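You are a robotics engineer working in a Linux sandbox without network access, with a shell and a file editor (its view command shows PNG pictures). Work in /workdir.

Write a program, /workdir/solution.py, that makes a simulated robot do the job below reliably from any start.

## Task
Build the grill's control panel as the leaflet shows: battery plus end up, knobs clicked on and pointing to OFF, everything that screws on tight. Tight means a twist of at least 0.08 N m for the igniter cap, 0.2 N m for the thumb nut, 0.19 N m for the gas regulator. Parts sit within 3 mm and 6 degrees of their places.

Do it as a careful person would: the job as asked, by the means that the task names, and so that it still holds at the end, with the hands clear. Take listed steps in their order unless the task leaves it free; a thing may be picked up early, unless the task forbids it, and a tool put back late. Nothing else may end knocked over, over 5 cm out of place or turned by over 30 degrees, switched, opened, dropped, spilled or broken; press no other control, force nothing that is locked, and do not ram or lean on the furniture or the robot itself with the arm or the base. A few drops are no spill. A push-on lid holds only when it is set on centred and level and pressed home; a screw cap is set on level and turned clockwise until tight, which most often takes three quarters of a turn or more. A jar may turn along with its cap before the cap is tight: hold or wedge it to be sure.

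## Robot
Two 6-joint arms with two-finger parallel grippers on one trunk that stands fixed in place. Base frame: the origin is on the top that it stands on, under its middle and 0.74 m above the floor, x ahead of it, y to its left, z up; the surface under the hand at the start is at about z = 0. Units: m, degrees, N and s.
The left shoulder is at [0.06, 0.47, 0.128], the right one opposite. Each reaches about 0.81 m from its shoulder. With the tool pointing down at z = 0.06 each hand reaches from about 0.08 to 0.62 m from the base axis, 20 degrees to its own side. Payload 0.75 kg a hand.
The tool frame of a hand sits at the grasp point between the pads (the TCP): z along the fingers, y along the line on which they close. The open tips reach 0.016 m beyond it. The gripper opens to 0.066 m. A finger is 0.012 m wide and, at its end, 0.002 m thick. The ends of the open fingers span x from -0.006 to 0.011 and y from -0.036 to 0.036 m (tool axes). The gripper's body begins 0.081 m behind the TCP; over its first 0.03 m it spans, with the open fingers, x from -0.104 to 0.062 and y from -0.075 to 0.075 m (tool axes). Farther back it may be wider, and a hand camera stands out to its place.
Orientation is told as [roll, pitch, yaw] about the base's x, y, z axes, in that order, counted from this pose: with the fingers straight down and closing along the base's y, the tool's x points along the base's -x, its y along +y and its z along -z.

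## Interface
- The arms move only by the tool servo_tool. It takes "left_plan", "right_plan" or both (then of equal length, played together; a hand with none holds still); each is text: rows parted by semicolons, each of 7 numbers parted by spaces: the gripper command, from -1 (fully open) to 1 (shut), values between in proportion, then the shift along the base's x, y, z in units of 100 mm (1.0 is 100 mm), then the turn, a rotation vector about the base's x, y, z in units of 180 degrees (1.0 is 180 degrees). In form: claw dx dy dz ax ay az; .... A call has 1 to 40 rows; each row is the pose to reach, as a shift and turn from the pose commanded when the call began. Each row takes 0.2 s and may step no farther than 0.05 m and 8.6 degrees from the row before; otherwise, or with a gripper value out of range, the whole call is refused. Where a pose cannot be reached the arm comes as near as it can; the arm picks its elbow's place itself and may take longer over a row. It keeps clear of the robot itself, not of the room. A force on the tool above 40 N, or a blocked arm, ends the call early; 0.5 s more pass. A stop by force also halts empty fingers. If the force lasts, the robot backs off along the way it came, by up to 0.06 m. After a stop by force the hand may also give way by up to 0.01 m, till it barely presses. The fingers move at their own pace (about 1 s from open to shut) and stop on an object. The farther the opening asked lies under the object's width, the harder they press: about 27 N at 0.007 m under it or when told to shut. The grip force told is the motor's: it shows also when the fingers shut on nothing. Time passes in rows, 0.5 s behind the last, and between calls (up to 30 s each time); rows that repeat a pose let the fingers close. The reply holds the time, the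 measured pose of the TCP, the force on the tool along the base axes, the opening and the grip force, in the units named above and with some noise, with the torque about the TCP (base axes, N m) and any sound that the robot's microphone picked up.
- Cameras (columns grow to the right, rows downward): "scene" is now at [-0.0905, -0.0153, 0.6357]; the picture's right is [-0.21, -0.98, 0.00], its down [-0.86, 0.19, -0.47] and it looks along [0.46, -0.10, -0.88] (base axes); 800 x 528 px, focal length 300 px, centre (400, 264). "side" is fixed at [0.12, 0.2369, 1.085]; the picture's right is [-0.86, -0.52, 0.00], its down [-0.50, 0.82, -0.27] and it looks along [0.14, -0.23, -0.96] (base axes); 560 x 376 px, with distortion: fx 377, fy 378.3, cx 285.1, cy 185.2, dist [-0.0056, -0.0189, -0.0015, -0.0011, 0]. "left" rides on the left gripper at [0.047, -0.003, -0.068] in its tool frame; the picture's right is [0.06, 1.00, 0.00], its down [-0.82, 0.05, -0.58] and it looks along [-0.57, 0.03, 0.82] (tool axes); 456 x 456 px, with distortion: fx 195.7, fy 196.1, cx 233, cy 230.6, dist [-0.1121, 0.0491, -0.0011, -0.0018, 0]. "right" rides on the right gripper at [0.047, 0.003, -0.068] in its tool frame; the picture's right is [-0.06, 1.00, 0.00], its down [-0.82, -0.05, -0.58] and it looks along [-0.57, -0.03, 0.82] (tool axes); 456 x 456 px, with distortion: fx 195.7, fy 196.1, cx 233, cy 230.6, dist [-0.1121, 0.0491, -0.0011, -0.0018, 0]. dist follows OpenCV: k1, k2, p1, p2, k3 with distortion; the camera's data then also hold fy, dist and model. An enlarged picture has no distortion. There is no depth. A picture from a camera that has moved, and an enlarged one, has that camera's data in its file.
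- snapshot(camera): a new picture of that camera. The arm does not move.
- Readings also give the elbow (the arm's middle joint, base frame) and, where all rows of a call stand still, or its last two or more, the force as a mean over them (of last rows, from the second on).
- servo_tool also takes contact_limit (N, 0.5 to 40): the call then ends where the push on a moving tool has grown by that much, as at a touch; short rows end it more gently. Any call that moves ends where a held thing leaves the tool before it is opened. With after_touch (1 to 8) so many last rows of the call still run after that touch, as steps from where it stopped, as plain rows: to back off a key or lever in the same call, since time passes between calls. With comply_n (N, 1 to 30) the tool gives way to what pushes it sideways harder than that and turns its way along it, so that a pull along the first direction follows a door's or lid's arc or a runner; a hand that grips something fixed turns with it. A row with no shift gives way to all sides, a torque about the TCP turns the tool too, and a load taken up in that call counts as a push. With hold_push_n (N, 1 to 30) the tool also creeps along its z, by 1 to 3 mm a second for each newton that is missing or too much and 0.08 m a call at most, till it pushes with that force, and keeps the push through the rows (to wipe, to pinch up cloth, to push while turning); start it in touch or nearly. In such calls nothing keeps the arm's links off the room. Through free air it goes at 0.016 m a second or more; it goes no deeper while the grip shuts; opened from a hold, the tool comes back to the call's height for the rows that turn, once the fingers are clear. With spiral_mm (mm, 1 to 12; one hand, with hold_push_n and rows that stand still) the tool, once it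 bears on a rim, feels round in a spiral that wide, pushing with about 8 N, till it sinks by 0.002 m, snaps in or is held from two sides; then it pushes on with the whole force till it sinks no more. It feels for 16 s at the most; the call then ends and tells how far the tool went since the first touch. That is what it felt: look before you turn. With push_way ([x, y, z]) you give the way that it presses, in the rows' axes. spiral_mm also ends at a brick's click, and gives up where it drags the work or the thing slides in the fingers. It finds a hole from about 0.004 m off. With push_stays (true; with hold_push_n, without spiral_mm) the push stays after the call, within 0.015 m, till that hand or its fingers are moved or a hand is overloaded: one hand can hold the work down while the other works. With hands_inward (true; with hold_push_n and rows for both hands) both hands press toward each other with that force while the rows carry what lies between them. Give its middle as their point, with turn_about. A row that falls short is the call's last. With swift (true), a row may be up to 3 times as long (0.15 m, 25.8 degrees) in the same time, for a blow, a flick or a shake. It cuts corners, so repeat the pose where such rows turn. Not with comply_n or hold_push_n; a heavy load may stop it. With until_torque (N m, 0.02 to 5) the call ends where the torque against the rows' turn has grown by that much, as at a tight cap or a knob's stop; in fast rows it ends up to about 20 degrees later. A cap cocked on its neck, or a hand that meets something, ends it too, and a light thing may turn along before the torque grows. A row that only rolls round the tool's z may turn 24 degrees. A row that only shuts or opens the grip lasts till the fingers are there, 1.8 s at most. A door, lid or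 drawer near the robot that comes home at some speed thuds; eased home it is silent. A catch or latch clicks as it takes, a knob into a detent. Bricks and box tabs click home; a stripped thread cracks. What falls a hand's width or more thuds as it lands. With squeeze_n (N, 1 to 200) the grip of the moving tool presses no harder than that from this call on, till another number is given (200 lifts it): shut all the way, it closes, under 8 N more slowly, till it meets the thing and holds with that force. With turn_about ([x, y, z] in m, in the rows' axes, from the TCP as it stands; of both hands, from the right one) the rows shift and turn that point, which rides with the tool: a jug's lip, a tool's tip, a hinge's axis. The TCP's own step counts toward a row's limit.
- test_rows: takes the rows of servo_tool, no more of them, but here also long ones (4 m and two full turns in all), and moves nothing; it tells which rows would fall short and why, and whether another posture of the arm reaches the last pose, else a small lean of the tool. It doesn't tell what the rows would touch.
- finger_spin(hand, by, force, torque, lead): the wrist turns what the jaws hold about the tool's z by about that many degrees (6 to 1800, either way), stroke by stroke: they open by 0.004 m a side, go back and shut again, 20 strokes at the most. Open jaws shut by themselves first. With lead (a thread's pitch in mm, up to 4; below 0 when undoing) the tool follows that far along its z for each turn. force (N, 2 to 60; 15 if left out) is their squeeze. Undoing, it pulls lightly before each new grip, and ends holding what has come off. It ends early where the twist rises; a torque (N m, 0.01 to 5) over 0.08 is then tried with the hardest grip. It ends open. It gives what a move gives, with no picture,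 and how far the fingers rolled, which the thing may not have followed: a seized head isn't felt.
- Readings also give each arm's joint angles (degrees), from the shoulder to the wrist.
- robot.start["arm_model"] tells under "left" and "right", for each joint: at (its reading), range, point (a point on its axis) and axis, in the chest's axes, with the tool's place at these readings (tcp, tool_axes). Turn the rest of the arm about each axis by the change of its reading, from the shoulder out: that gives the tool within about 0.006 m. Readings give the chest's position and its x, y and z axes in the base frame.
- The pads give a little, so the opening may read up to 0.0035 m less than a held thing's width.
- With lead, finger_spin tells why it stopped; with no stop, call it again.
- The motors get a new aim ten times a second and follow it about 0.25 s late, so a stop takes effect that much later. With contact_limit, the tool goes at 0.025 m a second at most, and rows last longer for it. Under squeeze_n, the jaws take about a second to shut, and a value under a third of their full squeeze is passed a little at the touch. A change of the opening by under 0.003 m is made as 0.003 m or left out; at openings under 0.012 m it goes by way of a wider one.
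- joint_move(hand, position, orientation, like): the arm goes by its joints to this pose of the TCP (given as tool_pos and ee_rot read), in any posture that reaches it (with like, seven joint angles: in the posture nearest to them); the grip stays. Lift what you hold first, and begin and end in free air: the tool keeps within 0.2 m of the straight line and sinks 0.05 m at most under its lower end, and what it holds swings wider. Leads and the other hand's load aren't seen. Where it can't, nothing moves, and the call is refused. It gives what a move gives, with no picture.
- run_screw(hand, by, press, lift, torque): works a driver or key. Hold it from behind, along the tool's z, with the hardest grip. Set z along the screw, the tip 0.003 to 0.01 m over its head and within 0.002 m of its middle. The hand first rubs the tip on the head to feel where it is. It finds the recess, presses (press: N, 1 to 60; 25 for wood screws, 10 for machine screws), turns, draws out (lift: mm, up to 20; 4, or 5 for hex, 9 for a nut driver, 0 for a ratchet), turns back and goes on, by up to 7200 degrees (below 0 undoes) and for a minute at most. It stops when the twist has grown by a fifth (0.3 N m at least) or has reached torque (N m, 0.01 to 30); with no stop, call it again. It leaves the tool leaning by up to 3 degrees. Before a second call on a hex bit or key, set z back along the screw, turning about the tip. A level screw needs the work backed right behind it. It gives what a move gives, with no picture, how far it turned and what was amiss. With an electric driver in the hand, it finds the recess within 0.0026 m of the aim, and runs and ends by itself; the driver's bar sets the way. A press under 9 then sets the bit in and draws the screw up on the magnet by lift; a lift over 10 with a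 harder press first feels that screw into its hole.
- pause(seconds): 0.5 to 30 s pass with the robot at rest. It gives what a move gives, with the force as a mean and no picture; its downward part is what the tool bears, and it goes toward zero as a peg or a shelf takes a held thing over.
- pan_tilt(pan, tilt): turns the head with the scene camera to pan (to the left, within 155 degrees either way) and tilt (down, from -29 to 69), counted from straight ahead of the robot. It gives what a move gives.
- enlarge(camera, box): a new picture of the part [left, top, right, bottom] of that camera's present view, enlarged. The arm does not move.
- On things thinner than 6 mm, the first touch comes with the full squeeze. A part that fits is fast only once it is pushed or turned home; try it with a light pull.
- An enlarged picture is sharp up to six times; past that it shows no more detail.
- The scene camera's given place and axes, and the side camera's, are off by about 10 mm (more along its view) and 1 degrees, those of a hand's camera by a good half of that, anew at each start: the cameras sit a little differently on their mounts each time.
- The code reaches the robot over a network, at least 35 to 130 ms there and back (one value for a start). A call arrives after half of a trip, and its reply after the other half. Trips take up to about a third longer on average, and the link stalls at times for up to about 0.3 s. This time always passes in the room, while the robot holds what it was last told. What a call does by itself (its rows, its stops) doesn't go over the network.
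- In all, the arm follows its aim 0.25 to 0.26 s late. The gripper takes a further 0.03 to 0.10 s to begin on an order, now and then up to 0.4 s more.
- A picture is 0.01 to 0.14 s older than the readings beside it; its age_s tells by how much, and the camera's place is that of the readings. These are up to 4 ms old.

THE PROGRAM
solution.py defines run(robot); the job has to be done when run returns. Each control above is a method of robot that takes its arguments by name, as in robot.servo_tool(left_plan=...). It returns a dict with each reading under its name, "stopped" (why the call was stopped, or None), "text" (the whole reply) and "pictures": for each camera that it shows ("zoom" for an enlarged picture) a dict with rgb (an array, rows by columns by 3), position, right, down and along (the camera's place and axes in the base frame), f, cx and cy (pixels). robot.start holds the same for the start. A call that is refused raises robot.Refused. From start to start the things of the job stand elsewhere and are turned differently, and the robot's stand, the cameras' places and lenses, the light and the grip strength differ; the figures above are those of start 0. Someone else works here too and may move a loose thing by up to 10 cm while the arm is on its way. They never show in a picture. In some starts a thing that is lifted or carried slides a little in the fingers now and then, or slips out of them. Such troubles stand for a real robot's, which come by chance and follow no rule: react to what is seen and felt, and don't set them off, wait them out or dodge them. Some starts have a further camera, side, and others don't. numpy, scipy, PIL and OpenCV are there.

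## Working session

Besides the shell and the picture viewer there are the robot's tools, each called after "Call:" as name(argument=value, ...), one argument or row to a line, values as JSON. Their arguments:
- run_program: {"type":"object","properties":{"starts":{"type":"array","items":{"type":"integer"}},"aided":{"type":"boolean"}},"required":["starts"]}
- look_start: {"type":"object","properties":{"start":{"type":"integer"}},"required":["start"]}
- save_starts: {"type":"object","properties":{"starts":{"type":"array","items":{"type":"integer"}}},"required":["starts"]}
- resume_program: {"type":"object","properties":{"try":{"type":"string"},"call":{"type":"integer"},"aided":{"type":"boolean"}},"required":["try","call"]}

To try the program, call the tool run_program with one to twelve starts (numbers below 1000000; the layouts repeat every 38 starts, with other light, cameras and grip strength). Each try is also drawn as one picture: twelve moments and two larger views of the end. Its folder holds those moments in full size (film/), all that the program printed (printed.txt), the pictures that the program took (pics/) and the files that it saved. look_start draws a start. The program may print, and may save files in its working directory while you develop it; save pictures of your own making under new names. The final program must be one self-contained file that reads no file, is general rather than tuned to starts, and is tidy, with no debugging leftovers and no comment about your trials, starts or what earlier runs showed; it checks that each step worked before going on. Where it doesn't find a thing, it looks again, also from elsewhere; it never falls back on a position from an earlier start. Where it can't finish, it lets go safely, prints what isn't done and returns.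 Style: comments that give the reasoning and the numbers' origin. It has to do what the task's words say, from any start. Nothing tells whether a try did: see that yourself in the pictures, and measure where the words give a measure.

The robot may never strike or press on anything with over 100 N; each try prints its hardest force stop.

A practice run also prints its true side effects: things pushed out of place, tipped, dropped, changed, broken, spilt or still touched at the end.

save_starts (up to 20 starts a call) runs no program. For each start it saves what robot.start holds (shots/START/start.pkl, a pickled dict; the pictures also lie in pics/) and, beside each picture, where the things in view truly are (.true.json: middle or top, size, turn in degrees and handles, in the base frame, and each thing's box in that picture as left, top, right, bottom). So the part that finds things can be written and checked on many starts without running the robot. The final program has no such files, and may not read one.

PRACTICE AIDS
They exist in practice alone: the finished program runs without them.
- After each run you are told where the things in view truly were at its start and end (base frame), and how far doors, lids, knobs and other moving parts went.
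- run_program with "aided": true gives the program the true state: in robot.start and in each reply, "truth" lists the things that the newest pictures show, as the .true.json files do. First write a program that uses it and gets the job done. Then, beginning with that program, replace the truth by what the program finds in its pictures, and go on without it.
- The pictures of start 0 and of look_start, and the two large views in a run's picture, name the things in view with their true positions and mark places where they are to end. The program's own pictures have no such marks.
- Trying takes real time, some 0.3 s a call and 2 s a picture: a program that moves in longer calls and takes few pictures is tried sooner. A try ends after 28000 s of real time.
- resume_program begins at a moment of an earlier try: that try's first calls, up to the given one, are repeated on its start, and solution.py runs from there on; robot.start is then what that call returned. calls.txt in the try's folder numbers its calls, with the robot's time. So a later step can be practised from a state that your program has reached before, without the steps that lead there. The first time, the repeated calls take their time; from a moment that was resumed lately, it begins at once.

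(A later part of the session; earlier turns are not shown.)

```bash
cd /workdir; cat dev/cfg.json; wc -l src/*.py; ls | tail -30; cat dev/lg.sh
```

```text
{"botch":[7,8,10,11,13],"bias":[4,5,6,9,12,14,15]}
    98 src/p0_head.py
   342 src/p1_shape.py
   238 src/p2_things.py
   322 src/p3_arm.py
   120 src/p4_bench.py
   195 src/p5_survey.py
   250 src/p6_plan.py
   561 src/p7_job.py
  2126 total
dev
pics
runs
shots
solution.py
src
start0
#!/bin/bash
# lg.sh RUNPREFIX [from] [to] : the log without the single fits
awk -v a=${2:-0} -v b=${3:-99999} '{n=substr($1,2)+0} /^\[/{on=(n>=a&&n<=b)} on' /workdir/runs/$1*/log.txt | grep -Ev "${V:- v[0-9]+ | c [lr] }" | grep -v SURVEY | sed 's/  */ /g' | cut -c1-${W:-330}
```

```bash
cd /workdir; cat src/p7_job.py
```

```text
# ---------------------------------------------------------------------------------------------
# Handling the parts
# ---------------------------------------------------------------------------------------------

LOOK_HEIGHT = 102.0         # a part's foot passes over the finished work at this height
SLEEVE = 6.0                # how deep a bezel reaches into the panel's hole
# Where to try a part that catches: the seats leave it about 1 mm to each side, and sights err by as much.
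CROSS = 1.3 * np.array([(0, 0), (1, 0), (-1, 0), (0, 1), (0, -1)])
SQUARE = 1.5 * np.array([(0, 0), (1, 1), (-1, -1), (1, -1), (-1, 1)])


class Job:
    def __init__(self, robot):
        self.robot = robot
        self.bench = Bench(robot)
        self.planner = Planner(self.bench)
        self.survey = Survey(self.bench)
        self.arm = self.grip = self.thing = None        # the hand at work, its grip and its part
        self.taken = None                               # the pose that the part was taken from
        self.hold = self.gripped = None                 # the part's pose in the tool's frame: now, and at first
        self.seat = None                                # the seat that it is brought to
        self.tries = self.strokes = 0                   # how often it has been fastened, and how far screwed on
        self.doubts = []                                # what was mounted but could not be made right

    def travel(self, arm, goal):
        load = None if self.hold is None else Shape().add(self.thing.kind.shape, self.hold)
        # A way that ends a few millimetres short of its course is simply taken up again from there.
        if not arm.follow(self.planner.route(arm, arm.tool, goal, load, but=self.thing)):
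            if arm.reply["stopped"]:
                raise Setback(f"the {arm.side} arm stopped: {arm.reply['stopped']}")
            arm.run(self.planner.route(arm, arm.tool, goal, load, but=self.thing))

    def park(self, but=None):
        for arm in sorted(self.bench.arms, key=lambda each: each is not self.arm):
            if arm is not but and length(gap(arm.tool, arm.rest)) > 30:
                self.travel(arm, arm.rest)

    # Looking

    def sight(self, reach, anew=False, least=0.55):
        """Finds the part with the hand's camera, within reach of where it was; anew, with no regard to how it lay.
        False if it turns out to lie another way than was thought."""
        thing, kind, arm = self.thing, self.thing.kind, self.arm
        view = arm.look(carry(thing.T, kind.shape.bounds(reach)), border=0.03)
        others = self.survey.others(but=thing)
        # The table fixes its height and lean; the work doesn't.
        spread = (8, 8, 3, 4, 4, 6) if thing.raised else (8, 8, 2, 0.7, 0.7, 6)
        near = locate(kind.shape, [thing.T], view, reach, spread, others)
        rivals = []
        if kind.steady and not kind.period:
            # A disc on its head looks much like one on its foot.
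            rivals.append(locate(kind.shape, [thing.T @ pose(Z * kind.height, X * 180)], view, reach, spread, others))
        if kind is PANEL and thing.raised:
            # On the stems it may hang rolled about its length.
            level = pose(thing.middle, Z * yaw_of(thing.T))
            rolled = [level @ pose(turn=X * roll) @ pose(Z * -kind.height / 2) for roll in range(-60, 61, 12)]
            rivals += [locate(kind.shape, [T], view, reach, (8, 8, 6, 6, 6, 4), others) for T in rolled]
        wood = self.survey.wood(view)
        doubtful = not thing.sure and (near.support < 0.7 or tilt_of(near.T) > 4)
        if kind.waist and (anew or doubtful or near.support < 0.55):
            around = reach if thing.raised else max(reach, 20)
            rivals.append(recognise(kind, thing.middle, view, around, wood, others, thing.raised))
        rivals = [each for each in rivals if kind.misfit(near.T, each.T) > 4 or each.support > near.support + 0.1]
        found = max([near, *rivals], key=lambda each: merit(view, kind, each, wood, others))
        mounted = [self.bench.manifold @ each.T for each in self.bench.mounted if each.kind is kind]
        # True fits match the colours by 0.6 and more; the panel's back, which has no stripes, by 0.5.
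        painted = paint_match(view, kind.shape, found.T, wood, others) > (0.7 if kind is PANEL else 0.35)
        if found.support < least or not painted or any(length(gap(T, found.T)[:3]) < 20 for T in mounted):
            self.bench.loose.remove(thing)
            raise Setback(f"the {kind.name} is not where it was")
        thing.T, thing.sure = found.T, True
        return found is near

    def sight_held(self, knocked=False):
        """Finds how the part sits in the fingers; False if it does not show there.
        All of this is reckoned in the tool's frame."""
        arm, kind = self.arm, self.thing.kind
        view = arm.look(carry(arm.tool @ self.hold, kind.shape.bounds(8)), border=0.03)
        view.camera, fingers = arm.mount, [(fingers_shape(round(arm.width)), pose(), 1.5)]
        # A picture tells little along its line of sight, so the pose that it was gripped at weighs in.
        found = fit(kind.shape, self.hold, [view], (0.7, 0.3, 0.7, 0.5, 0.5, 0.7), fingers, (8, 5, 3, 2), self.gripped)
        if found.support < 0.9:
            # Between flat pads it can slide along them, pivot about the line on which they close, and roll.
            guesses = [pose(Z * (PAD[2] + slide), Y * pivot) @ pose(Z * -PAD[2]) @ spun(self.hold, roll)
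                       for slide in range(-4, 13, 4) for pivot in range(-48, 49, 6)
                       for roll in ((-7, 0, 7) if kind.period and kind.waist else (0,))]
            slid = locate(kind.shape, guesses, view, 12, (4, 0.5, 4, 0.7, 8, 3), fingers, tries=5)
            # A pivot can hide faint edges and so seem to fit; unless the part was knocked, it has to be clear.
            better = slid.support - found.support > 0.07 + kind.misfit(self.hold, slid.T) / (500 if knocked else 120)
            if better and slid.support > 0.5 and abs(slid.T[1, 3] - self.hold[1, 3]) < 2.5:
                found, self.gripped = slid, slid.T
        if found.support >= 0.5:
            self.hold = found.T
        return found.support >= 0.5

    def check_hold(self, knocked=False):
        """Makes sure that the part still sits in the fingers about as it was meant to."""
        if not self.sight_held(knocked):
            raise Setback(f"the {self.thing.kind.name} does not show in the fingers")
        if self.thing.kind.misfit(self.hold, inv(self.grip.G)) > 12:
            raise Setback(f"the {self.thing.kind.name} has turned in the fingers")

    def sight_work(self, seat):
        """The manifold's pose as the hand's camera sees it around a seat."""
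        arm, reach, expected = self.arm, max(70, self.thing.kind.radius + 20), self.bench.manifold
        view = arm.look(carry(expected @ seat, corners((-reach, reach), (-45, 45), (-20, 30))), border=0.03)
        found = locate(self.bench.work, [expected], view, 10, (4, 4, 3, 0.4, 0.4, 0.7), self.in_the_way())
        if found.support < 0.45:
            raise Setback("the manifold is not where it was")
        return found.T

    def in_the_way(self):
        held = self.thing.T if self.hold is None else self.arm.tool @ self.hold
        return [self.arm.fingers(), (self.thing.kind.shape, held, 2)]

    def sight_seat(self, seat):
        """The pose that the part is to come to."""
        kind, mounted = self.thing.kind, self.bench.mounted
        work = self.sight_work(seat)
        if kind.onto is None:
            return work @ seat
        # The part that it goes on has about a millimetre of play in its own seat.
        host = min((each for each in mounted if each.kind is kind.onto), key=lambda each: length(gap(each.T, seat)[:2]))
        if host.kind is PANEL:
            return work @ host.T @ inv(PANEL.seats[0]) @ seat
        view = self.arm.look(carry(work @ host.T, host.kind.shape.bounds(8)), border=0.03)
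        others = [(each.kind.shape, work @ each.T, 0.5) for each in mounted if each is not host]
        found = fit(host.kind.shape, work @ host.T, [view], (1, 1, 0.3, 0.3, 0.3, 0.3), self.in_the_way() + others)
        top = carry(found.T, Z * host.kind.height)
        return shifted(work @ seat, (top - carry(work @ seat, Z * (top - (work @ seat)[:3, 3])[2])) * (1, 1, 0))

    def sight_pocket(self, seat, place):
        """A pocket's pose from close by, where the camera's faults are the same for it as for the part over it."""
        box = self.thing.kind.shape.bounds(8)
        view = self.arm.look(np.vstack([carry(place, box), carry(self.arm.tool @ self.hold, box)]), border=0.03)
        around = Shape().add(self.bench.work, inv(seat))
        found = fit(around, place, [view], (1.5, 1.5, 1, 0.2, 0.2, 0.3), self.in_the_way(), (8, 5, 3, 2))
        return found.T if found.support > 0.6 else place

    def inspect(self, seat):
        """Looks at a part that has been let go on the work; returns its pose in the manifold's frame."""
        arm, thing, kind = self.arm, self.thing, self.thing.kind
        work = self.sight_work(seat)
        place = work @ seat
        view = arm.look(carry(place, kind.shape.bounds(15)), border=0.03)
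        others = [arm.fingers(), (self.bench.work, work, 0.5)]
        # The seat's own edges lie close by and would draw a fit to them, so it is begun all over the play.
        fits = [fit(kind.shape, shifted(place, 0.7 * np.r_[aside, 0]), [view], (0.7, 0.7, 1, 0.5, 0.5, 1), others,
                    (5, 3, 2), place) for aside in CROSS]
        # On the seat's axis its height shows well; a part that hangs askew fits only when let lean.
        fits += [fit(kind.shape, shifted(place, Z * up), [view], (0.7, 0.7, 2, lean, lean, 4), others)
                 for up, lean in [(0, 0.5), (5, 0.5), (10, 0.5), (4, 5), (10, 5)]]
        if max(each.support for each in fits) < 0.7:
            leaning = [place @ pose(Z * 8, euler("Z", yaw) @ X * lean) for yaw in range(0, 360, 45) for lean in (12, 24)]
            fits.append(locate(kind.shape, leaning, view, 8, (3, 3, 3, 6, 6, 4), others, tries=8))
        found = max(fits, key=lambda each: each.support + 0.06 * kind.sits(place, each.T))
        if found.support < 0.5:
            raise Setback(f"the {kind.name} does not show in its seat")
        thing.T = found.T
        return inv(work) @ found.T

    def look_out(self, arm, T):
        """Brings an open hand to a pose to look from; False if it cannot go there."""
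        T = arm.within_reach(T)
        if arm.leeway(T) < 1 or clearance(self.planner.cloud(), T, [hand_shape(round(OPEN))]) < 12 or not arm.can_take(T):
            return False
        self.park(but=arm)
        self.arm = arm
        arm.grip(OPEN)
        self.travel(arm, T)
        return True

    def look_at(self, thing):
        """Brings a hand over a part, from another side each time."""
        sides = list(itertools.product(self.bench.arms, range(0, 360, 30)))
        for k in self.bench.random.permutation(len(sides)):
            arm, yaw = sides[k]
            if self.look_out(arm, hand_pose(thing.middle * (1, 1, 0) + Z * (TRAVEL_HEIGHT + 16), yaw)):
                self.thing = thing
                return
        raise Setback(f"no hand can look at the {thing.kind.name}")

    def find_on_work(self, thing):
        """Looks how a part lies that was let go or lost over the work. From one side the work's
        own edges can pass for it, so it has to show clearly and the same from a second."""
        lost, others = thing.T, [other for other in self.bench.loose if other is not thing]
        for reach in (20, 35, 50):
            self.bench.loose = others + [thing]
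            with contextlib.suppress(Setback):
                self.look_at(thing)
                self.sight(reach, anew=True)
                self.look_at(thing)
                if self.sight(8, least=0.7):
                    return
            thing.T, self.bench.loose = lost, others

    def seek(self, kind):
        """Looks for a part all over the table with the hands' cameras: first around the place
        where it was lost, or else behind the arms' bases, where the head does not see."""
        lost = self.thing if self.thing is not None and self.thing.kind is kind else None
        likely = [lost.middle] if lost else [arm.shoulder * (1, 1.4, 0) + X * 150 for arm in self.bench.arms]
        lookouts = [(arm, hand_pose(arm.shoulder * (1, 1, 0) + euler("Z", waist) @ (reach, 0, 150), waist))
                    for arm in self.bench.arms for waist in np.linspace(arm.low[0] + 4, arm.high[0] - 4, 5)
                    for reach in (220, 380, 530)]
        for arm, T in sorted(lookouts, key=lambda each: min(length(each[1][:3, 3] - at) for at in likely)):
            if self.look_out(arm, T):
                views = [arm.look(carry(arm.tool, corners((-100, 90), span, [150])), border=0)
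                         for span in ((-190, 10), (-10, 190))]
                self.survey.comb(arm.look, views, np.mean([self.survey.wood(view) for view in views], axis=0))
                if any(thing.kind is kind for thing in self.bench.loose):
                    return
        raise Setback(f"no {kind.name} is to be seen")

    # Taking and setting down

    def pick(self, thing, plan):
        """Takes a part up; False if a close look calls for another plan."""
        self.arm, self.grip, self.thing = plan.grip.arm, plan.grip, thing
        arm, grip, kind, thing.T = self.arm, self.grip, thing.kind, plan.start
        arm.grip(grip.opening)
        self.travel(arm, shifted(thing.T @ grip.G, Z * (grip.clear + 8)))
        if not self.sight(20) or length(gap(plan.start, thing.T) * (1, 1, 0, 1, 1, 1)) > 15:
            return False
        arm.go(shifted(thing.T @ grip.G, Z * grip.clear), within=2)
        arm.go(shifted(thing.T @ grip.G, Z * 5), stride=15)
        if not self.sight(6):
            return False
        arm.go(thing.T @ grip.G, within=1)
        arm.grip(0)
        # The fingers bring its axis midway between them.
        self.taken, hold = thing.T, inv(arm.tool) @ thing.T
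        along = Z * (carry(inv(hold), PAD)[2])
        turn = pose(turn=swing(hold[:3, 2], hold[:3, 2] * (1, 0, 1)))[:3, :3] @ hold[:3, :3]
        self.hold = self.gripped = pose(carry(hold, along) * (1, 0, 1) - turn @ along, turn)
        if abs(arm.width - grip.width) > 5:
            self.release()
            raise Setback(f"the fingers did not close on the {kind.name} as expected")
        arm.go(shifted(arm.tool, Z * 10), stride=10)
        if not self.sight_held():
            arm.go(thing.T @ grip.G, stride=5, pressing=True)
            self.release()
            raise Setback(f"the {kind.name} does not show in the fingers")
        # Above its foot plate the arm's base stands out farther than it looks, to about 110 mm.
        outward = (thing.middle - arm.shoulder) * (1, 1, 0)
        short = 122 + min(kind.radius, 30) - length(outward)
        if short > 0:
            arm.go(shifted(arm.tool, unit(outward) * short + Z * 3), stride=10)
        return True

    def release(self):
        """Opens the fingers and lifts them off the part."""
        arm, grip = self.arm, self.grip
        arm.relax()
        self.thing.T, self.hold = arm.tool @ self.hold, None
        arm.grip(min(grip.width + 10, OPEN))
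        arm.go(arm.within_reach(shifted(arm.tool, Z * grip.clear)), stride=15)

    def set_down(self, T):
        arm, thing, kind = self.arm, self.thing, self.thing.kind
        self.travel(arm, shifted(T @ self.grip.G, Z * 25))
        self.sight_held()
        # If it has turned in the fingers, the hand makes up for that where it has the room.
        tool = T @ inv(self.hold)
        if over_table(tool, OPEN) < 1 or arm.leeway(tool) < 2:
            tool = T @ self.grip.G
            tool = shifted(tool, -Z * min(carry(tool @ self.hold, kind.skin)[:, 2].min(), carry(tool, TIPS)[:, 2].min()))
        self.lower(tool @ self.hold, 1.5)
        self.release()
        if 4 < tilt_of(thing.T) < kind.steady + 8:
            thing.T = pose(thing.middle * (1, 1, 0), pose(turn=swing(thing.T[:3, 2], Z))[:3, :3] @ thing.T[:3, :3])
        thing.sure = False
        self.sight(15)

    # Mounting

    def align(self, seat):
        """Looks at the seat and brings the part over it; returns the seat's pose."""
        arm, kind = self.arm, self.thing.kind
        over = shifted(self.bench.manifold @ seat, Z * (LOOK_HEIGHT - seat[2, 3])) @ inv(self.hold)
        # The part would hide its seat, so the look is taken with the part held aside.
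        if kind is PANEL:
            aside = 60 * over[:3, 1] * np.sign(over[:3, 1] @ (arm.shoulder - over[:3, 3]))
        else:
            aside = -(kind.radius + 10) * unit(over[:3, 0] * (1, 1, 0))
        self.travel(arm, arm.within_reach(shifted(over, aside)))
        self.check_hold()
        place = self.sight_seat(seat)
        top, near = (self.tool_over(place, max(height, kind.mouth + 18)) for height in (LOOK_HEIGHT - seat[2, 3], 0))
        arm.run(np.vstack([arm.line(arm.tool, top), arm.line(top, near)]), stride=20)
        return place

    def tool_over(self, place, height):
        return self.arm.within_reach(shifted(place, Z * height) @ inv(self.hold))

    def height_over(self, place):
        return (self.arm.tool @ self.hold - place)[2, 3]

    def hover(self, place, ledge):
        """Comes down to 3 mm over a ledge, again and again until the part is well centred there."""
        arm, kind, too_high = self.arm, self.thing.kind, 0
        for attempt in range(6):
            arm.settle(self.tool_over(place, ledge + 3))
            miss = gap(shifted(place, Z * (ledge + 3)), arm.tool @ self.hold)
            too_high += miss[2] > 4
            if too_high == 2:
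                raise Setback(f"something is in the way of the {kind.name}")
            aside = length(miss[:2]) + abs(np.radians(miss[5])) * kind.radius * bool(kind.period)
            if aside < 0.6 + 0.15 * attempt and abs(miss[2]) < 2.5:
                break

    def lower(self, place, floor):
        """Lowers the part to 4 mm under a height over a place, or until it bears on something before that."""
        # The arm gives about 1 mm to each newton, so steps of 9 mm press gently.
        for height in np.maximum(np.arange(self.height_over(place) - 12, floor - 16, -9), floor - 4):
            self.arm.go(self.tool_over(place, height), stride=4, pressing=True)
            if self.height_over(place) > height + 6 and self.arm.reply[self.arm.side + "_ft_force"][2] > 3:
                break

    def sink(self, place, ledge, floor, slack, asides):
        """Lowers the part past a ledge to its floor; where it catches, it is lifted and tried a little aside.
        Heights are read to about a millimetre, so the slack grows with each try that ends near the floor."""
        for attempt, aside in enumerate(asides):
            self.arm.settle(self.tool_over(place, ledge + 10))
            self.check_hold(knocked=attempt > 0)
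            self.hover(place @ pose((*aside, 0)), ledge)
            self.lower(place @ pose((*aside, 0)), floor)
            if self.height_over(place) < floor + slack:
                return True
            slack += 0.3 * (self.height_over(place) < floor + slack + 1.5)
            self.arm.relax()
        return False

    def insert(self, seat):
        """Sets the part into or onto its seat; returns the seat's pose."""
        arm, kind = self.arm, self.thing.kind
        for asides in (CROSS, SQUARE, 2 * CROSS):
            place = self.align(seat)
            if kind in (VALVE, IGNITER):
                place = self.sight_pocket(seat, place)
            if self.sink(place, kind.mouth, SLEEVE + 12 if kind is BEZEL else kind.rest, kind.slack, asides):
                if kind is BEZEL:
                    # Its sleeve is in the hole once the fingertips, which reach below its disc, are on the panel.
                    tips = max(SLEEVE - carry(inv(self.hold), TIPS)[:, 2].min(), 0.5)
                    self.sink(place, SLEEVE, tips, 1.8, CROSS)
                if kind.torque:
                    # It also comes down if it tips over on the end of the thread.
                    self.check_hold(knocked=True)
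                return place
            arm.go(self.tool_over(place, kind.mouth + 10), stride=6)
        raise Setback(f"the {kind.name} does not go into its seat")

    def regrip(self, place, roll):
        """Lets go of a part on its thread, rolls the hand and takes hold again with the roll axis on the thread's."""
        arm = self.arm
        arm.relax()
        arm.grip(self.grip.width + 9)
        arm.roll(roll)
        turn = pose(turn=swing(arm.tool[:3, 2], -place[:3, 2]))[:3, :3] @ arm.tool[:3, :3]
        arm.go(pose(place[:3, 3] + Z * (self.grip.G[2, 3] + 1), turn), within=1)
        arm.grip(0)
        if abs(arm.width - self.grip.width) > 5:
            raise Setback(f"the {self.thing.kind.name} has come off its thread")

    def tighten(self, place, roll):
        """Turns on in small steps, from a fresh grip; returns the highest twist that was felt."""
        arm, twists = self.arm, [0.0]
        self.regrip(place, roll)
        while len(twists) < 8 and max(twists) < self.thing.kind.torque + 0.11:
            arm.roll(arm.read[5] + arm.lag[5] + 3, turn=2)
            twists.append(arm.reply[arm.side + "_torque"][2])
        return twists

    def screw(self, place):
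        """Screws the part down stroke by stroke; True if it came tight. The reading of the twist holds
        up to 0.07 N m of the wrist's friction, so that much more is asked for, and more than once."""
        arm, kind = self.arm, self.thing.kind
        if length(carry(self.hold, Z * 10)[:2]) > 3 or angle_between(self.hold[:3, 2], -Z) > 2.5:
            self.regrip(place, -168)
        for _ in range(12):
            self.strokes += 1
            if not arm.roll(168, turn=12, until_torque=0.08):
                twists = []
                for roll in (0, 20, -25, 35, -10):
                    twists.append(max(self.tighten(place, roll)))
                    if sum(twist > kind.torque + 0.1 for twist in twists) == 2:
                        break
                if max(twists) > kind.torque + 0.07:
                    return True
            self.regrip(place, -168)
        return False

    def unscrew(self, place):
        """Takes a part off its thread again, by as many strokes as it went on."""
        for _ in range(self.strokes):
            self.regrip(place, 168)
            self.arm.roll(-168, turn=12)
        self.hold = self.gripped = inv(self.arm.tool) @ shifted(place, Z * self.thing.kind.rest)
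        self.strokes = 0

    def press_home(self):
        """Presses a knob on, harder each time; True once it has clicked."""
        for force in (12, 18, 24, 30):
            self.arm.push(force)
            if self.arm.clicked:
                return True
        return False

    def fasten(self, place):
        """Makes the part fast if it is of such a kind, lets go and looks whether it sits as it should."""
        kind, seat = self.thing.kind, self.seat
        self.tries += kind.fastens
        try:
            fast = self.screw(place) if kind.torque else self.press_home() if kind.clicks else True
        finally:
            self.release()
        found = self.inspect(seat)
        seated = kind.sits(seat, found)
        if not (seated and fast):
            trouble = f"the {kind.name} " + ("is not fast" if seated else "does not sit in its place")
            if self.tries < 3:
                raise Setback(trouble)
            self.doubts.append(trouble)
        self.count_in(seat, found)

    def count_in(self, seat, found):
        """From now on the part belongs to the work."""
        thing, kind = self.thing, self.thing.kind
        if kind.sits(seat, found):
            # Its height and lean are the seat's; only within its play is the picture a better guide.
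            play = np.array([1.2, 1.2, 0, 0, 0, np.degrees(1.2 / kind.radius)])
            found = moved(seat, np.clip(gap(seat, found), -play, play))
        self.bench.loose.remove(thing)
        self.bench.mounted.append(Thing(kind, found))
        self.bench.work = Shape().add(self.bench.work, pose()).add(kind.shape, found)
        self.thing, self.tries, self.strokes = None, 0, 0

    def refasten(self):
        """Takes hold again of a part that is on its thread or stem. To lift it would be to lift the work."""
        arm, grip, kind, seat = self.arm, self.grip, self.thing.kind, self.seat
        arm.grip(grip.opening)
        self.travel(arm, arm.within_reach(shifted(self.bench.manifold @ seat @ grip.G, Z * (grip.clear + kind.rest))))
        tries, self.tries = self.tries, 0
        off = gap(seat, self.inspect(seat))
        if length(off[:2]) > 4 or off[2] > kind.mouth - 2:
            raise Setback(f"the {kind.name} has come off")
        self.tries, place = tries, shifted(self.thing.T, -Z * off[2])
        arm.go(self.thing.T @ grip.G, within=1)
        arm.grip(0)
        self.hold = self.gripped = inv(arm.tool) @ self.thing.T
        if kind.torque and off[2] >= 4:
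            # It may have gone on askew.
            self.unscrew(place)
            place = self.insert(seat)
        self.fasten(place)

    # The whole job

    def fill(self, kind, seat):
        """Brings a part of a kind to a seat, in as many moves as that takes."""
        if self.tries:
            return self.refasten()
        looks = 0
        for _ in range(20):
            if not any(thing.kind is kind for thing in self.bench.loose):
                self.seek(kind)
            plans = {thing: self.planner.plan(thing, seat) for thing in self.bench.loose if thing.kind is kind}
            # One that lies on the work comes first, since it may be in the seat's way.
            thing = min(plans, key=lambda each: (not each.raised, plans[each].cost))
            plan = plans[thing]
            if plan.grip is None:
                # It may lie otherwise than it seemed, or have slipped out of the fingers right into its seat.
                looks += 1
                if looks > 2:
                    raise Setback(f"no hand can take the {kind.name}")
                self.look_at(thing)
                self.sight(30, anew=True)
                if not kind.fastens and length(gap(self.bench.manifold @ seat, thing.T)[:3]) < 8:
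                    found = self.inspect(seat)
                    if kind.sits(seat, found):
                        return self.count_in(seat, found)
                continue
            self.park(but=plan.grip.arm)
            if all(plan.grip.arm.can_take(T @ plan.grip.G) for T in (plan.start, plan.end)) and self.pick(thing, plan):
                if plan.final:
                    self.seat, self.arm.clicked = inv(self.bench.manifold) @ plan.end, False
                    return self.fasten(self.insert(self.seat))
                self.set_down(plan.end)
        raise Setback(f"the {kind.name} cannot be brought to its seat")

    def prepare(self):
        self.bench.calibrate()
        self.bench.spot_leaflet()
        self.survey.run()

    def let_go(self):
        """Lets go where the hand is. A part that has slipped may have been caught again farther up,
        so whatever the fingers have is first lowered until it bears on something."""
        if self.hold is not None:
            thing, held = self.thing, self.arm.tool @ self.hold
            if self.arm.width > 2:
                with contextlib.suppress(Setback):
                    self.lower(shifted(held, -Z * lowest_point(held, [thing.kind.shape])), -12)
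                self.release()
            else:
                thing.T, self.hold = held, None
            thing.T = self.planner.landing(thing)

    def clear_hands(self):
        """Sets down what is held, on a free place if it is still in its grip, and takes both arms aside."""
        if self.hold is not None:
            self.tries = 0
        for _ in range(2):
            if self.hold is not None and abs(self.arm.width - self.grip.width) < 5:
                _, there = self.planner.berth(self.thing.kind, self.grip, self.taken, self.planner.cloud(self.thing))
                with contextlib.suppress(Setback):
                    self.set_down(self.taken if there is None else there)
        self.let_go()
        self.park()

    def recover(self):
        self.clear_hands()
        self.bench.check_manifold()
        if self.thing is not None and self.thing.raised and not self.tries:
            self.find_on_work(self.thing)
            self.park()
        self.survey.run()

    def build(self):
        """Goes through the leaflet's steps. Whatever goes wrong, it takes stock anew and tries the step again."""
        setbacks = collections.Counter()
        troubled = False
        while len(self.bench.mounted) < len(STEPS):
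            done = len(self.bench.mounted)
            try:
                if self.bench.leaflet is None:
                    self.prepare()
                elif troubled:
                    self.recover()
                troubled = False
                self.fill(*STEPS[done])
            except Exception as reason:
                setbacks[done] += 1
                troubled = True
                if setbacks[done] > 7:
                    raise
                print(f"Trying again, because {reason}.")


def run(robot):
    job = Job(robot)
    for step in (job.build, job.clear_hands, job.let_go):
        try:
            step()
        except Exception as reason:
            print(f"Given up, because {reason}.")
    for doubt in job.doubts:
        print(f"Not right: {doubt}.")
    left = [kind.name for kind, _ in STEPS[len(job.bench.mounted):]]
    print(f"Not done: {', '.join(left)}." if left else "All parts are mounted.")
```

```bash
cd /workdir; cat src/p0_head.py src/p1_shape.py
```

```text
"""Builds the grill's control panel."""
import collections
import contextlib
import functools
import itertools

import cv2
import numpy as np
from scipy.optimize import least_squares
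from scipy.spatial import ConvexHull
from scipy.spatial.transform import Rotation

# Lengths are in millimetres and angles in degrees throughout; only the calls to the robot convert.
# A pose is a 4 x 4 matrix.

X, Y, Z = np.eye(3)


def unit(v):
    v = np.asarray(v, float)
    return v / np.maximum(np.linalg.norm(v, axis=-1, keepdims=True), 1e-12)


def pose(at=(0, 0, 0), turn=(0, 0, 0)):
    """The pose at a point, turned by a rotation vector or a rotation matrix."""
    T = np.eye(4)
    turn = np.asarray(turn, float)
    T[:3, :3] = turn if turn.ndim == 2 else cv2.Rodrigues(np.radians(turn))[0]
    T[:3, 3] = at
    return T


def inv(T):
    return pose(-T[:3, :3].T @ T[:3, 3], T[:3, :3].T)


def carry(T, points):
    return np.asarray(points, float) @ T[:3, :3].T + T[:3, 3]


def turn_of(R):
    return Rotation.from_matrix(R[:3, :3]).as_rotvec(degrees=True)


def gap(A, B):
    """Shift and turn, in the outer axes, that take pose A to pose B."""
    return np.r_[B[:3, 3] - A[:3, 3], turn_of(B[:3, :3] @ A[:3, :3].T)]


def moved(T, step):
    """The inverse of gap: pose T after a shift, and a turn about its own origin."""
    return pose(T[:3, 3] + step[:3], pose(turn=step[3:])[:3, :3] @ T[:3, :3])


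def shifted(T, shift):
    return pose(T[:3, 3] + shift, T[:3, :3])


def yaw_of(T):
    return np.degrees(np.arctan2(T[1, 0], T[0, 0]))


def tilt_of(T):
    return angle_between(T[:3, 2], Z)


def angle_between(a, b):
    return np.degrees(np.arccos(np.clip(unit(a) @ unit(b), -1, 1)))


def swing(a, b):
    """The smallest turn that takes direction a to direction b."""
    return unit(np.cross(a, b)) * angle_between(a, b)


def wrap(angle, period=360.0):
    return (angle + period / 2) % period - period / 2


def length(v):
    return float(np.linalg.norm(v))


def corners(xs, ys, zs):
    return np.array(list(itertools.product(xs, ys, zs)), float)


def euler(order, angles):
    return Rotation.from_euler(order, angles, degrees=True).as_matrix()


def spun(T, angle):
    """Pose T turned about its own z."""
    return T @ pose(turn=Z * angle)


class Setback(Exception):
    """A step did not go as planned; the text tells what was seen or felt."""


# ---------------------------------------------------------------------------------------------
# Shapes: what a thing looks like from any side
# ---------------------------------------------------------------------------------------------

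class Shape:
    """A rigid thing made of convex solids and turned profiles, kept as points along its edges
    (to fit it to a picture), points on its faces (for its colours) and planes (for what it hides)."""

    def __init__(self, step=1.5):
        self.step = step
        self.edges = np.zeros((0, 13))      # point, direction, normals of both faces, rounding
        self.walls = np.zeros((0, 16))      # point on the axis, axes (3 x 3), radius, normal (r, z), side
        self.faces = np.zeros((0, 6))       # point, normal
        self.paint = []                     # colour name of each face point
        self.solids = []                    # planes of each convex solid
        self.hulls = []                     # and its corners

    def _along(self, a, b, step=None):
        n = int(length(b - a) / (step or self.step) + 0.731)
        return a + (b - a) * ((np.arange(n) + 0.5) / max(n, 1))[:, None]

    def _edge(self, p, t, n1, n2, rounding=0.0):
        rows = np.empty((len(p), 13))
        rows[:, :3], rows[:, 3:6], rows[:, 6:9], rows[:, 9:12], rows[:, 12] = p, t, n1, n2, rounding
        self.edges = np.vstack([self.edges, rows])

    def _face(self, p, n, paint):
        self.faces = np.vstack([self.faces, np.hstack([p, np.broadcast_to(n, p.shape)])])
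        self.paint += [paint] * len(p)

    def block(self, corners):
        """A convex solid that hides what is behind it and shows no edges of its own."""
        planes = ConvexHull(corners).equations
        self.solids.append(planes[np.sort(np.unique(planes.round(3) + 0.0, axis=0, return_index=True)[1])])
        self.hulls.append(np.asarray(corners, float))
        return self.solids[-1]

    def solid(self, corners, paint, rounding=0.0):
        """The convex hull of the corners, grown by the rounding."""
        corners = np.array(corners, float)
        planes = self.block(corners)
        on = np.abs(corners @ planes[:, :3].T + planes[:, 3]) < 0.02
        for i, j in itertools.combinations(range(len(corners)), 2):
            sides = planes[on[i] & on[j], :3]
            if len(sides) == 2 and sides[0] @ sides[1] < 0.95:
                sides = sides[np.argsort(sides @ (1.0, 2.1, 4.3))]
                self._edge(self._along(corners[i], corners[j]), unit(corners[j] - corners[i]), *sides, rounding)
        for plane, ring in zip(planes, on.T):
            n, rim = plane[:3], corners[ring]
            u = unit(rim[1] - rim[0])
            uv = np.array([u, np.cross(n, u)])
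            flat = (rim - rim[0]) @ uv.T
            grid = [self._along(lo[None], hi[None], 2 * self.step)[:, 0] for lo, hi in zip(flat.min(0), flat.max(0))]
            p = rim[0] + np.reshape(list(itertools.product(*grid)), (-1, 2)) @ uv
            self._face(p[(p @ planes[:, :3].T + planes[:, 3]).max(1) < 0.05] + n * rounding, n, paint)
        planes[:, 3] -= 0.7 * rounding
        return self

    def box(self, xs, ys, zs, paint, rounding=0.0):
        spans = [(min(s) + rounding, max(s) - rounding) for s in (xs, ys, zs)]
        return self.solid(list(itertools.product(*spans)), paint, rounding)

    def turned(self, profile, paint, at=(0, 0, 0), axis=Z, hides=True):
        """A profile of (radius, height) points, listed up the outside, turned about an axis."""
        profile = np.array(profile, float)
        frame = pose(at, swing(Z, axis))
        R = frame[:3, :3]
        way = unit(np.diff(profile, axis=0))
        normals = np.c_[way[:, 1], -way[:, 0]]

        def ring(radius, step):
            a = np.linspace(0, 2 * np.pi, max(8, int(2 * np.pi * radius / step)), endpoint=False)
            return np.c_[np.cos(a), np.sin(a), 0 * a]

        for (r, h), before, after in zip(profile[1:-1], normals[:-1], normals[1:]):
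            out = ring(r, self.step)
            self._edge(carry(frame, out * r + Z * h), np.cross(Z, out) @ R.T,
                       *[(out * n[0] + Z * n[1]) @ R.T for n in (before, after)])
        paints = [paint] * len(way) if isinstance(paint, str) else paint
        for a, b, n, name in zip(profile[:-1], profile[1:], normals, paints):
            for r, h in self._along(a, b, 2 * self.step):
                out = ring(r, 2 * self.step)
                self._face(carry(frame, out * r + Z * h), (out * n[0] + Z * n[1]) @ R.T, name)
            if n[0] > 0.05:
                rows = [np.r_[carry(frame, Z * h), R.T.ravel(), r, n, side]
                        for r, h in self._along(a, b) for side in (-1, 1)]
                self.walls = np.vstack([self.walls] + rows)
                if hides:
                    out = ring(2.0, 1.0)
                    self.block(carry(frame, np.vstack([out * r + Z * h for r, h in (a, b)])))
        return self

    def line(self, points, normal):
        """A drawn outline that shows from the normal's side."""
        points = np.array(points, float)
        for a, b in zip(points[:-1], points[1:]):
            self._edge(self._along(a, b), unit(b - a), normal, normal)
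        return self

    def stripe(self, xs, ys, z, paint, edges=True):
        """A stripe on a top face."""
        (x0, x1), (y0, y1) = xs, ys
        inset = (x1 - x0 > y1 - y0) * np.array([0, (y1 - y0) / 2, 0]) + (x1 - x0 <= y1 - y0) * X * (x1 - x0) / 2
        self._face(self._along((x0, y0, z) + inset, (x1, y1, z) - inset), Z, paint)
        return self.line([(x0, y0, z), (x1, y0, z), (x1, y1, z), (x0, y1, z), (x0, y0, z)], Z) if edges else self

    def add(self, other, T):
        """Takes in another shape that stands at pose T."""
        def placed(rows, vectors):
            rows = rows.copy()
            for k in range(0, 3 * vectors, 3):
                rows[:, k:k + 3] = rows[:, k:k + 3] @ T[:3, :3].T + (T[:3, 3] if k == 0 else 0)
            return rows

        self.edges = np.vstack([self.edges, placed(other.edges, 4)])
        self.walls = np.vstack([self.walls, placed(other.walls, 4)])
        self.faces = np.vstack([self.faces, placed(other.faces, 2)])
        self.hulls = self.hulls + [carry(T, hull) for hull in other.hulls]
        self.paint = self.paint + other.paint
        self.solids = self.solids + [planes @ inv(T) for planes in other.solids]
        return self

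    def bounds(self, margin=0.0):
        """The corners of the box around it."""
        points = np.vstack(self.hulls)
        return corners(*zip(points.min(0) - margin, points.max(0) + margin))

    def cloud(self):
        """Points all over it, about 5 mm apart."""
        points = np.vstack(self.hulls + [self.edges[:, :3], self.faces[:, :3]])
        return points[np.unique(np.round(points / 5), axis=0, return_index=True)[1]]

    def distance(self, points):
        """How far each point lies outside, at the least."""
        return np.min([(planes[:, :3] @ points.T + planes[:, 3:]).max(0) for planes in self.solids], axis=0)

    def outline(self, eye):
        """Points and directions of the edges that face an eye, and which of them these are."""
        p, t, n1, n2, rounding = np.split(self.edges, [3, 6, 9, 12], axis=1)
        to_eye = unit(eye - p)
        f1, f2 = (n1 * to_eye).sum(1), (n2 * to_eye).sum(1)
        # A rounded edge shows where its surface turns away from the eye, or else at its middle.
        limb = unit(np.cross(t, to_eye))
        limb *= np.sign((limb * (n1 + n2)).sum(1))[:, None]
        crease = np.minimum(f1, f2) > 0
        p = p + rounding * np.where(crease[:, None], unit(n1 + n2), limb)
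        shows = (np.maximum(f1, f2) > 0) & ~(crease & (rounding[:, 0] > 0.9))
        # A turned wall shows where it is seen edge on.
        centre, ex, ey, ez, r, nr, nz, side = np.split(self.walls, [3, 6, 9, 12, 13, 14, 15], axis=1)
        cx, cy, cz = (((eye - centre) * e).sum(1, keepdims=True) for e in (ex, ey, ez))
        cosine = (r - nz * cz / nr) / np.maximum(np.hypot(cx, cy), 1e-6)
        a = np.arctan2(cy, cx) + side * np.arccos(np.clip(cosine, -1, 1))
        out = np.cos(a) * ex + np.sin(a) * ey
        return (np.vstack([p, centre + r * out]), np.vstack([t, nr * ez - nz * out]),
                np.r_[shows, np.abs(cosine[:, 0]) < 0.98])

    def hides(self, eye, points, margin=-0.25):
        """Which points lie behind one of the solids, these grown by the margin."""
        hidden = np.zeros(len(points), bool)
        rays = (points - eye).T
        for planes in self.solids:
            height = (planes[:, :3] @ eye + planes[:, 3] - margin)[:, None]
            rate = planes[:, :3] @ rays
            cut = -height / np.where(rate == 0, 1e-9, rate)
            enter = np.where(rate < 0, cut, 0).max(0)
            leave = np.where(rate >= 0, cut, 1).min(0)
            hidden |= enter < leave
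        return hidden


# ---------------------------------------------------------------------------------------------
# Pictures, and fitting a shape to them
# ---------------------------------------------------------------------------------------------

SHRINK = 3      # searches run on a grid this many pixels wide
FAN = np.radians(np.arange(0, 180, 15))


class View:
    """An enlarged (hence undistorted) picture with its camera's pose."""

    def __init__(self, picture, camera):
        self.rgb = np.asarray(picture["rgb"])
        self.smooth = cv2.GaussianBlur(self.rgb.astype(np.float32), (0, 0), 0.9)
        self.camera = camera
        self.f = float(picture["f"])
        self.centre = np.array([picture["cx"], picture["cy"]], float) - 0.5
        self.size = np.array(self.rgb.shape[1::-1])

    def edge_field(self):
        """The direction of the edge at each place of a coarse grid, as a vector at twice its angle."""
        small = cv2.resize(self.smooth, None, fx=1 / SHRINK, fy=1 / SHRINK, interpolation=cv2.INTER_AREA)
        gx, gy = (cv2.Sobel(small, cv2.CV_32F, *d) / 8 for d in ((1, 0), (0, 1)))
        strength = (gx * gx + gy * gy).sum(2) + 40.0
        return np.dstack([(gx * gx - gy * gy).sum(2), 2 * (gx * gy).sum(2)]) / strength[..., None]

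    def tint(self):
        """Red over blue, green over both, and brightness, as logarithms: a colour cast only shifts them."""
        r, g, b = np.moveaxis(np.log(self.smooth + 6), -1, 0)
        return np.dstack([r - b, g - (r + b) / 2, (r + g + b) / 3])

    def project(self, points):
        p = carry(inv(self.camera), points)
        return self.centre + self.f * p[..., :2] / np.maximum(p[..., 2:], 1.0)

    def at_height(self, pixels, z):
        rays = (np.asarray(pixels) - self.centre) / self.f @ self.camera[:3, :2].T + self.camera[:3, 2]
        return self.camera[:3, 3] + rays * (z - self.camera[2, 3]) / rays[..., 2:]

    def silhouette(self, shape, T, margin=0.0):
        """The pixels that a shape at pose T covers, grown by a margin in millimetres."""
        mask = np.zeros(self.rgb.shape[:2], np.uint8)
        for hull in shape.hulls:
            points = carry(T, hull)
            depth = carry(inv(self.camera), points)[:, 2]
            if depth.min() > 20:
                rim = cv2.convexHull(np.round(np.clip(self.project(points), -2e4, 2e4)).astype(np.int32))
                cv2.fillConvexPoly(mask, rim, 1)
                cv2.polylines(mask, [rim], True, 1, 1 + int(2 * margin * self.f / depth.mean()))
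        return mask > 0

    def covers(self, pixels, border=2):
        return ((pixels > border) & (pixels < self.size - 1 - border)).all(-1)

    def unhidden(self, shape, T, points, others):
        """Which points of a shape at pose T are in the picture and behind nothing."""
        eye = self.camera[:3, 3]
        world = carry(T, points)
        index = np.flatnonzero(self.covers(self.project(world)))
        index = index[~shape.hides(carry(inv(T), eye), points[index])]
        for other, where, margin in others:
            back = inv(where)
            index = index[~other.hides(carry(back, eye), carry(back, world[index]), margin)]
        return index

    def outline(self, shape, T, others=()):
        """The visible edge points of a shape at pose T, and their directions, in its own frame."""
        p, t, shows = shape.outline(carry(inv(T), self.camera[:3, 3]))
        index = np.flatnonzero(shows)
        index = index[self.unhidden(shape, T, p[index], others)]
        return p[index], t[index], index

    def across(self, T, p, t):
        """Pixels of edge points, and the direction across the edge at each."""
        pixels = self.project(carry(T, p))
        along = unit(self.project(carry(T, p + 0.1 * t)) - pixels)
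        return pixels, np.c_[-along[:, 1], along[:, 0]]

    def find_edges(self, pixels, normals, reach):
        """For each pixel, how far along its normal a colour step lies, and how clear it is (0 to 1)."""
        steps = np.arange(-int(reach) - 3, int(reach) + 4, dtype=float)
        line = pixels[:, None] + steps[:, None] * normals[:, None]
        profile = 0
        for aside in (-2, 0, 2):
            grid = (line + aside * normals[:, None, ::-1] * (1, -1)).astype(np.float32)
            profile = profile + cv2.remap(self.smooth, grid, None, cv2.INTER_LINEAR, borderMode=cv2.BORDER_REPLICATE)
        slope = np.linalg.norm(profile[:, 2:] - profile[:, :-2], axis=2) / 6
        before, here, after = slope[:, :-2], slope[:, 1:-1], slope[:, 2:]
        offset = steps[2:-2] + np.clip(0.5 * (before - after) / np.minimum(before - 2 * here + after, -1e-6), -0.5, 0.5)
        # Grain gives slopes of about 1.5 grey levels a pixel; true edges give 5 to 100.
        clear = np.where((here >= before) & (here > after), here ** 2 / (here ** 2 + 30.0), 0) * (here > 2.0)
        best = np.argmax(clear * here ** 0.3 * np.exp(-(offset / reach) ** 2), axis=1)
        rows = np.arange(len(pixels))
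        return offset[rows, best], clear[rows, best]


class Fit:
    """A fitted pose; support is the share of the count of expected edge points that were found at it."""

    def __init__(self, T, support, count):
        self.T, self.support, self.count = T, support, count


def fit(shape, T, views, spread, others=(), reaches=(12, 8, 5, 3, 2.5, 2), expected=None):
    """Moves a shape from pose T until its edges lie on those of the pictures (Gauss-Newton).
    spread tells how far each shift and turn, in the outer axes, may lie from the expected pose."""
    expected = T if expected is None else expected
    prior = np.diag(1 / np.square(np.array(spread, float)))
    for reach in reaches:
        rows, misses, weights, ways = [], [], [], []
        for view, part in zip(views, shape if isinstance(shape, list) else itertools.repeat(shape)):
            p, t, _ = view.outline(part, T, others)
            if len(p) == 0:
                continue
            pixels, normals = view.across(T, p, t)
            offset, clear = view.find_edges(pixels, normals, reach)
            world = carry(T, p)
            q = carry(inv(view.camera), world)
            pull = np.c_[normals, -(normals * q[:, :2]).sum(1) / q[:, 2]] * view.f / q[:, 2:]
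            pull = pull @ view.camera[:3, :3].T
            rows.append(np.c_[pull, np.radians(np.cross(world - T[:3, 3], pull))])
            misses.append(offset)
            weights.append(clear)
            ways.append(normals)
        if not rows:
            return Fit(T, 0.0, 0)
        J, miss, clear = np.vstack(rows), np.concatenate(misses), np.concatenate(weights)
        step, drift = np.zeros(6), gap(expected, T)
        for scale in np.geomspace(reach, max(reach / 4, 0.8), 5):
            # Neighbouring points err alike, so each counts as if it were good to about 2 pixels.
            weight = clear / (1 + ((miss - J @ step) / scale) ** 2) ** 2 / 4
            information = J.T @ (J * weight[:, None]) + prior
            step = np.linalg.solve(information, J.T @ (weight * miss) - prior @ drift)
        T = moved(T, step)
    found = np.minimum(2 * clear, 1) * (np.abs(miss - J @ step) < 1.6)
    # Edges that are found in one direction alone are the gaps between the planks.
    facing = np.square(np.vstack(ways) @ [np.cos(FAN), np.sin(FAN)]) ** 2
    weakest = ((found @ facing + 2 * found.mean()) / (facing.sum(0) + 2)).min()
    return Fit(T, float(min(found.mean(), 2.5 * weakest)), len(found))


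def search(shape, T, view, reach, others=()):
    """Slides a shape's outline over a picture, by up to reach millimetres. Returns how well the
    edge directions agree at the best place (0 to 1), and the pose moved there."""
    p, t, _ = view.outline(shape, T, others)
    if len(p) < 10:
        return 0.0, T
    pixels, n = view.across(T, p, t)
    middle = carry(T, p.mean(0))
    cells = np.round((pixels + 0.5) / SHRINK - 0.5).astype(int)
    low, high = cells.min(0), cells.max(0) + 1
    pad = int(min(reach * view.f / length(middle - view.camera[:3, 3]), 400) / SHRINK) + 1
    pattern = np.zeros((*(high - low)[::-1], 2), np.float32)
    np.add.at(pattern, tuple((cells - low).T[::-1]), np.c_[n[:, 0] ** 2 - n[:, 1] ** 2, 2 * n[:, 0] * n[:, 1]])
    field = np.pad(view.edge_field, ((pad, pad + 1), (pad, pad + 1), (0, 0)))
    score = cv2.matchTemplate(field[low[1]:high[1] + 2 * pad, low[0]:high[0] + 2 * pad], pattern, cv2.TM_CCORR)
    _, best, _, at = cv2.minMaxLoc(score)
    there = view.at_height(view.project(middle) + (np.array(at) - pad) * SHRINK, middle[2])
    return best / len(p), shifted(T, there - middle)


def locate(shape, guesses, view, reach, spread, others=(), tries=3):
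    """The best fit near any of the guessed poses."""
    found = sorted((search(shape, T, view, reach, others) for T in guesses), key=lambda each: -each[0])
    # A far shift changes the perspective, so the search is made once more from where it ended.
    starts = [search(shape, T, view, reach / 4, others)[1] for _, T in found[:tries]]
    return max((fit(shape, T, [view], spread, others) for T in starts), key=lambda each: each.support)
```

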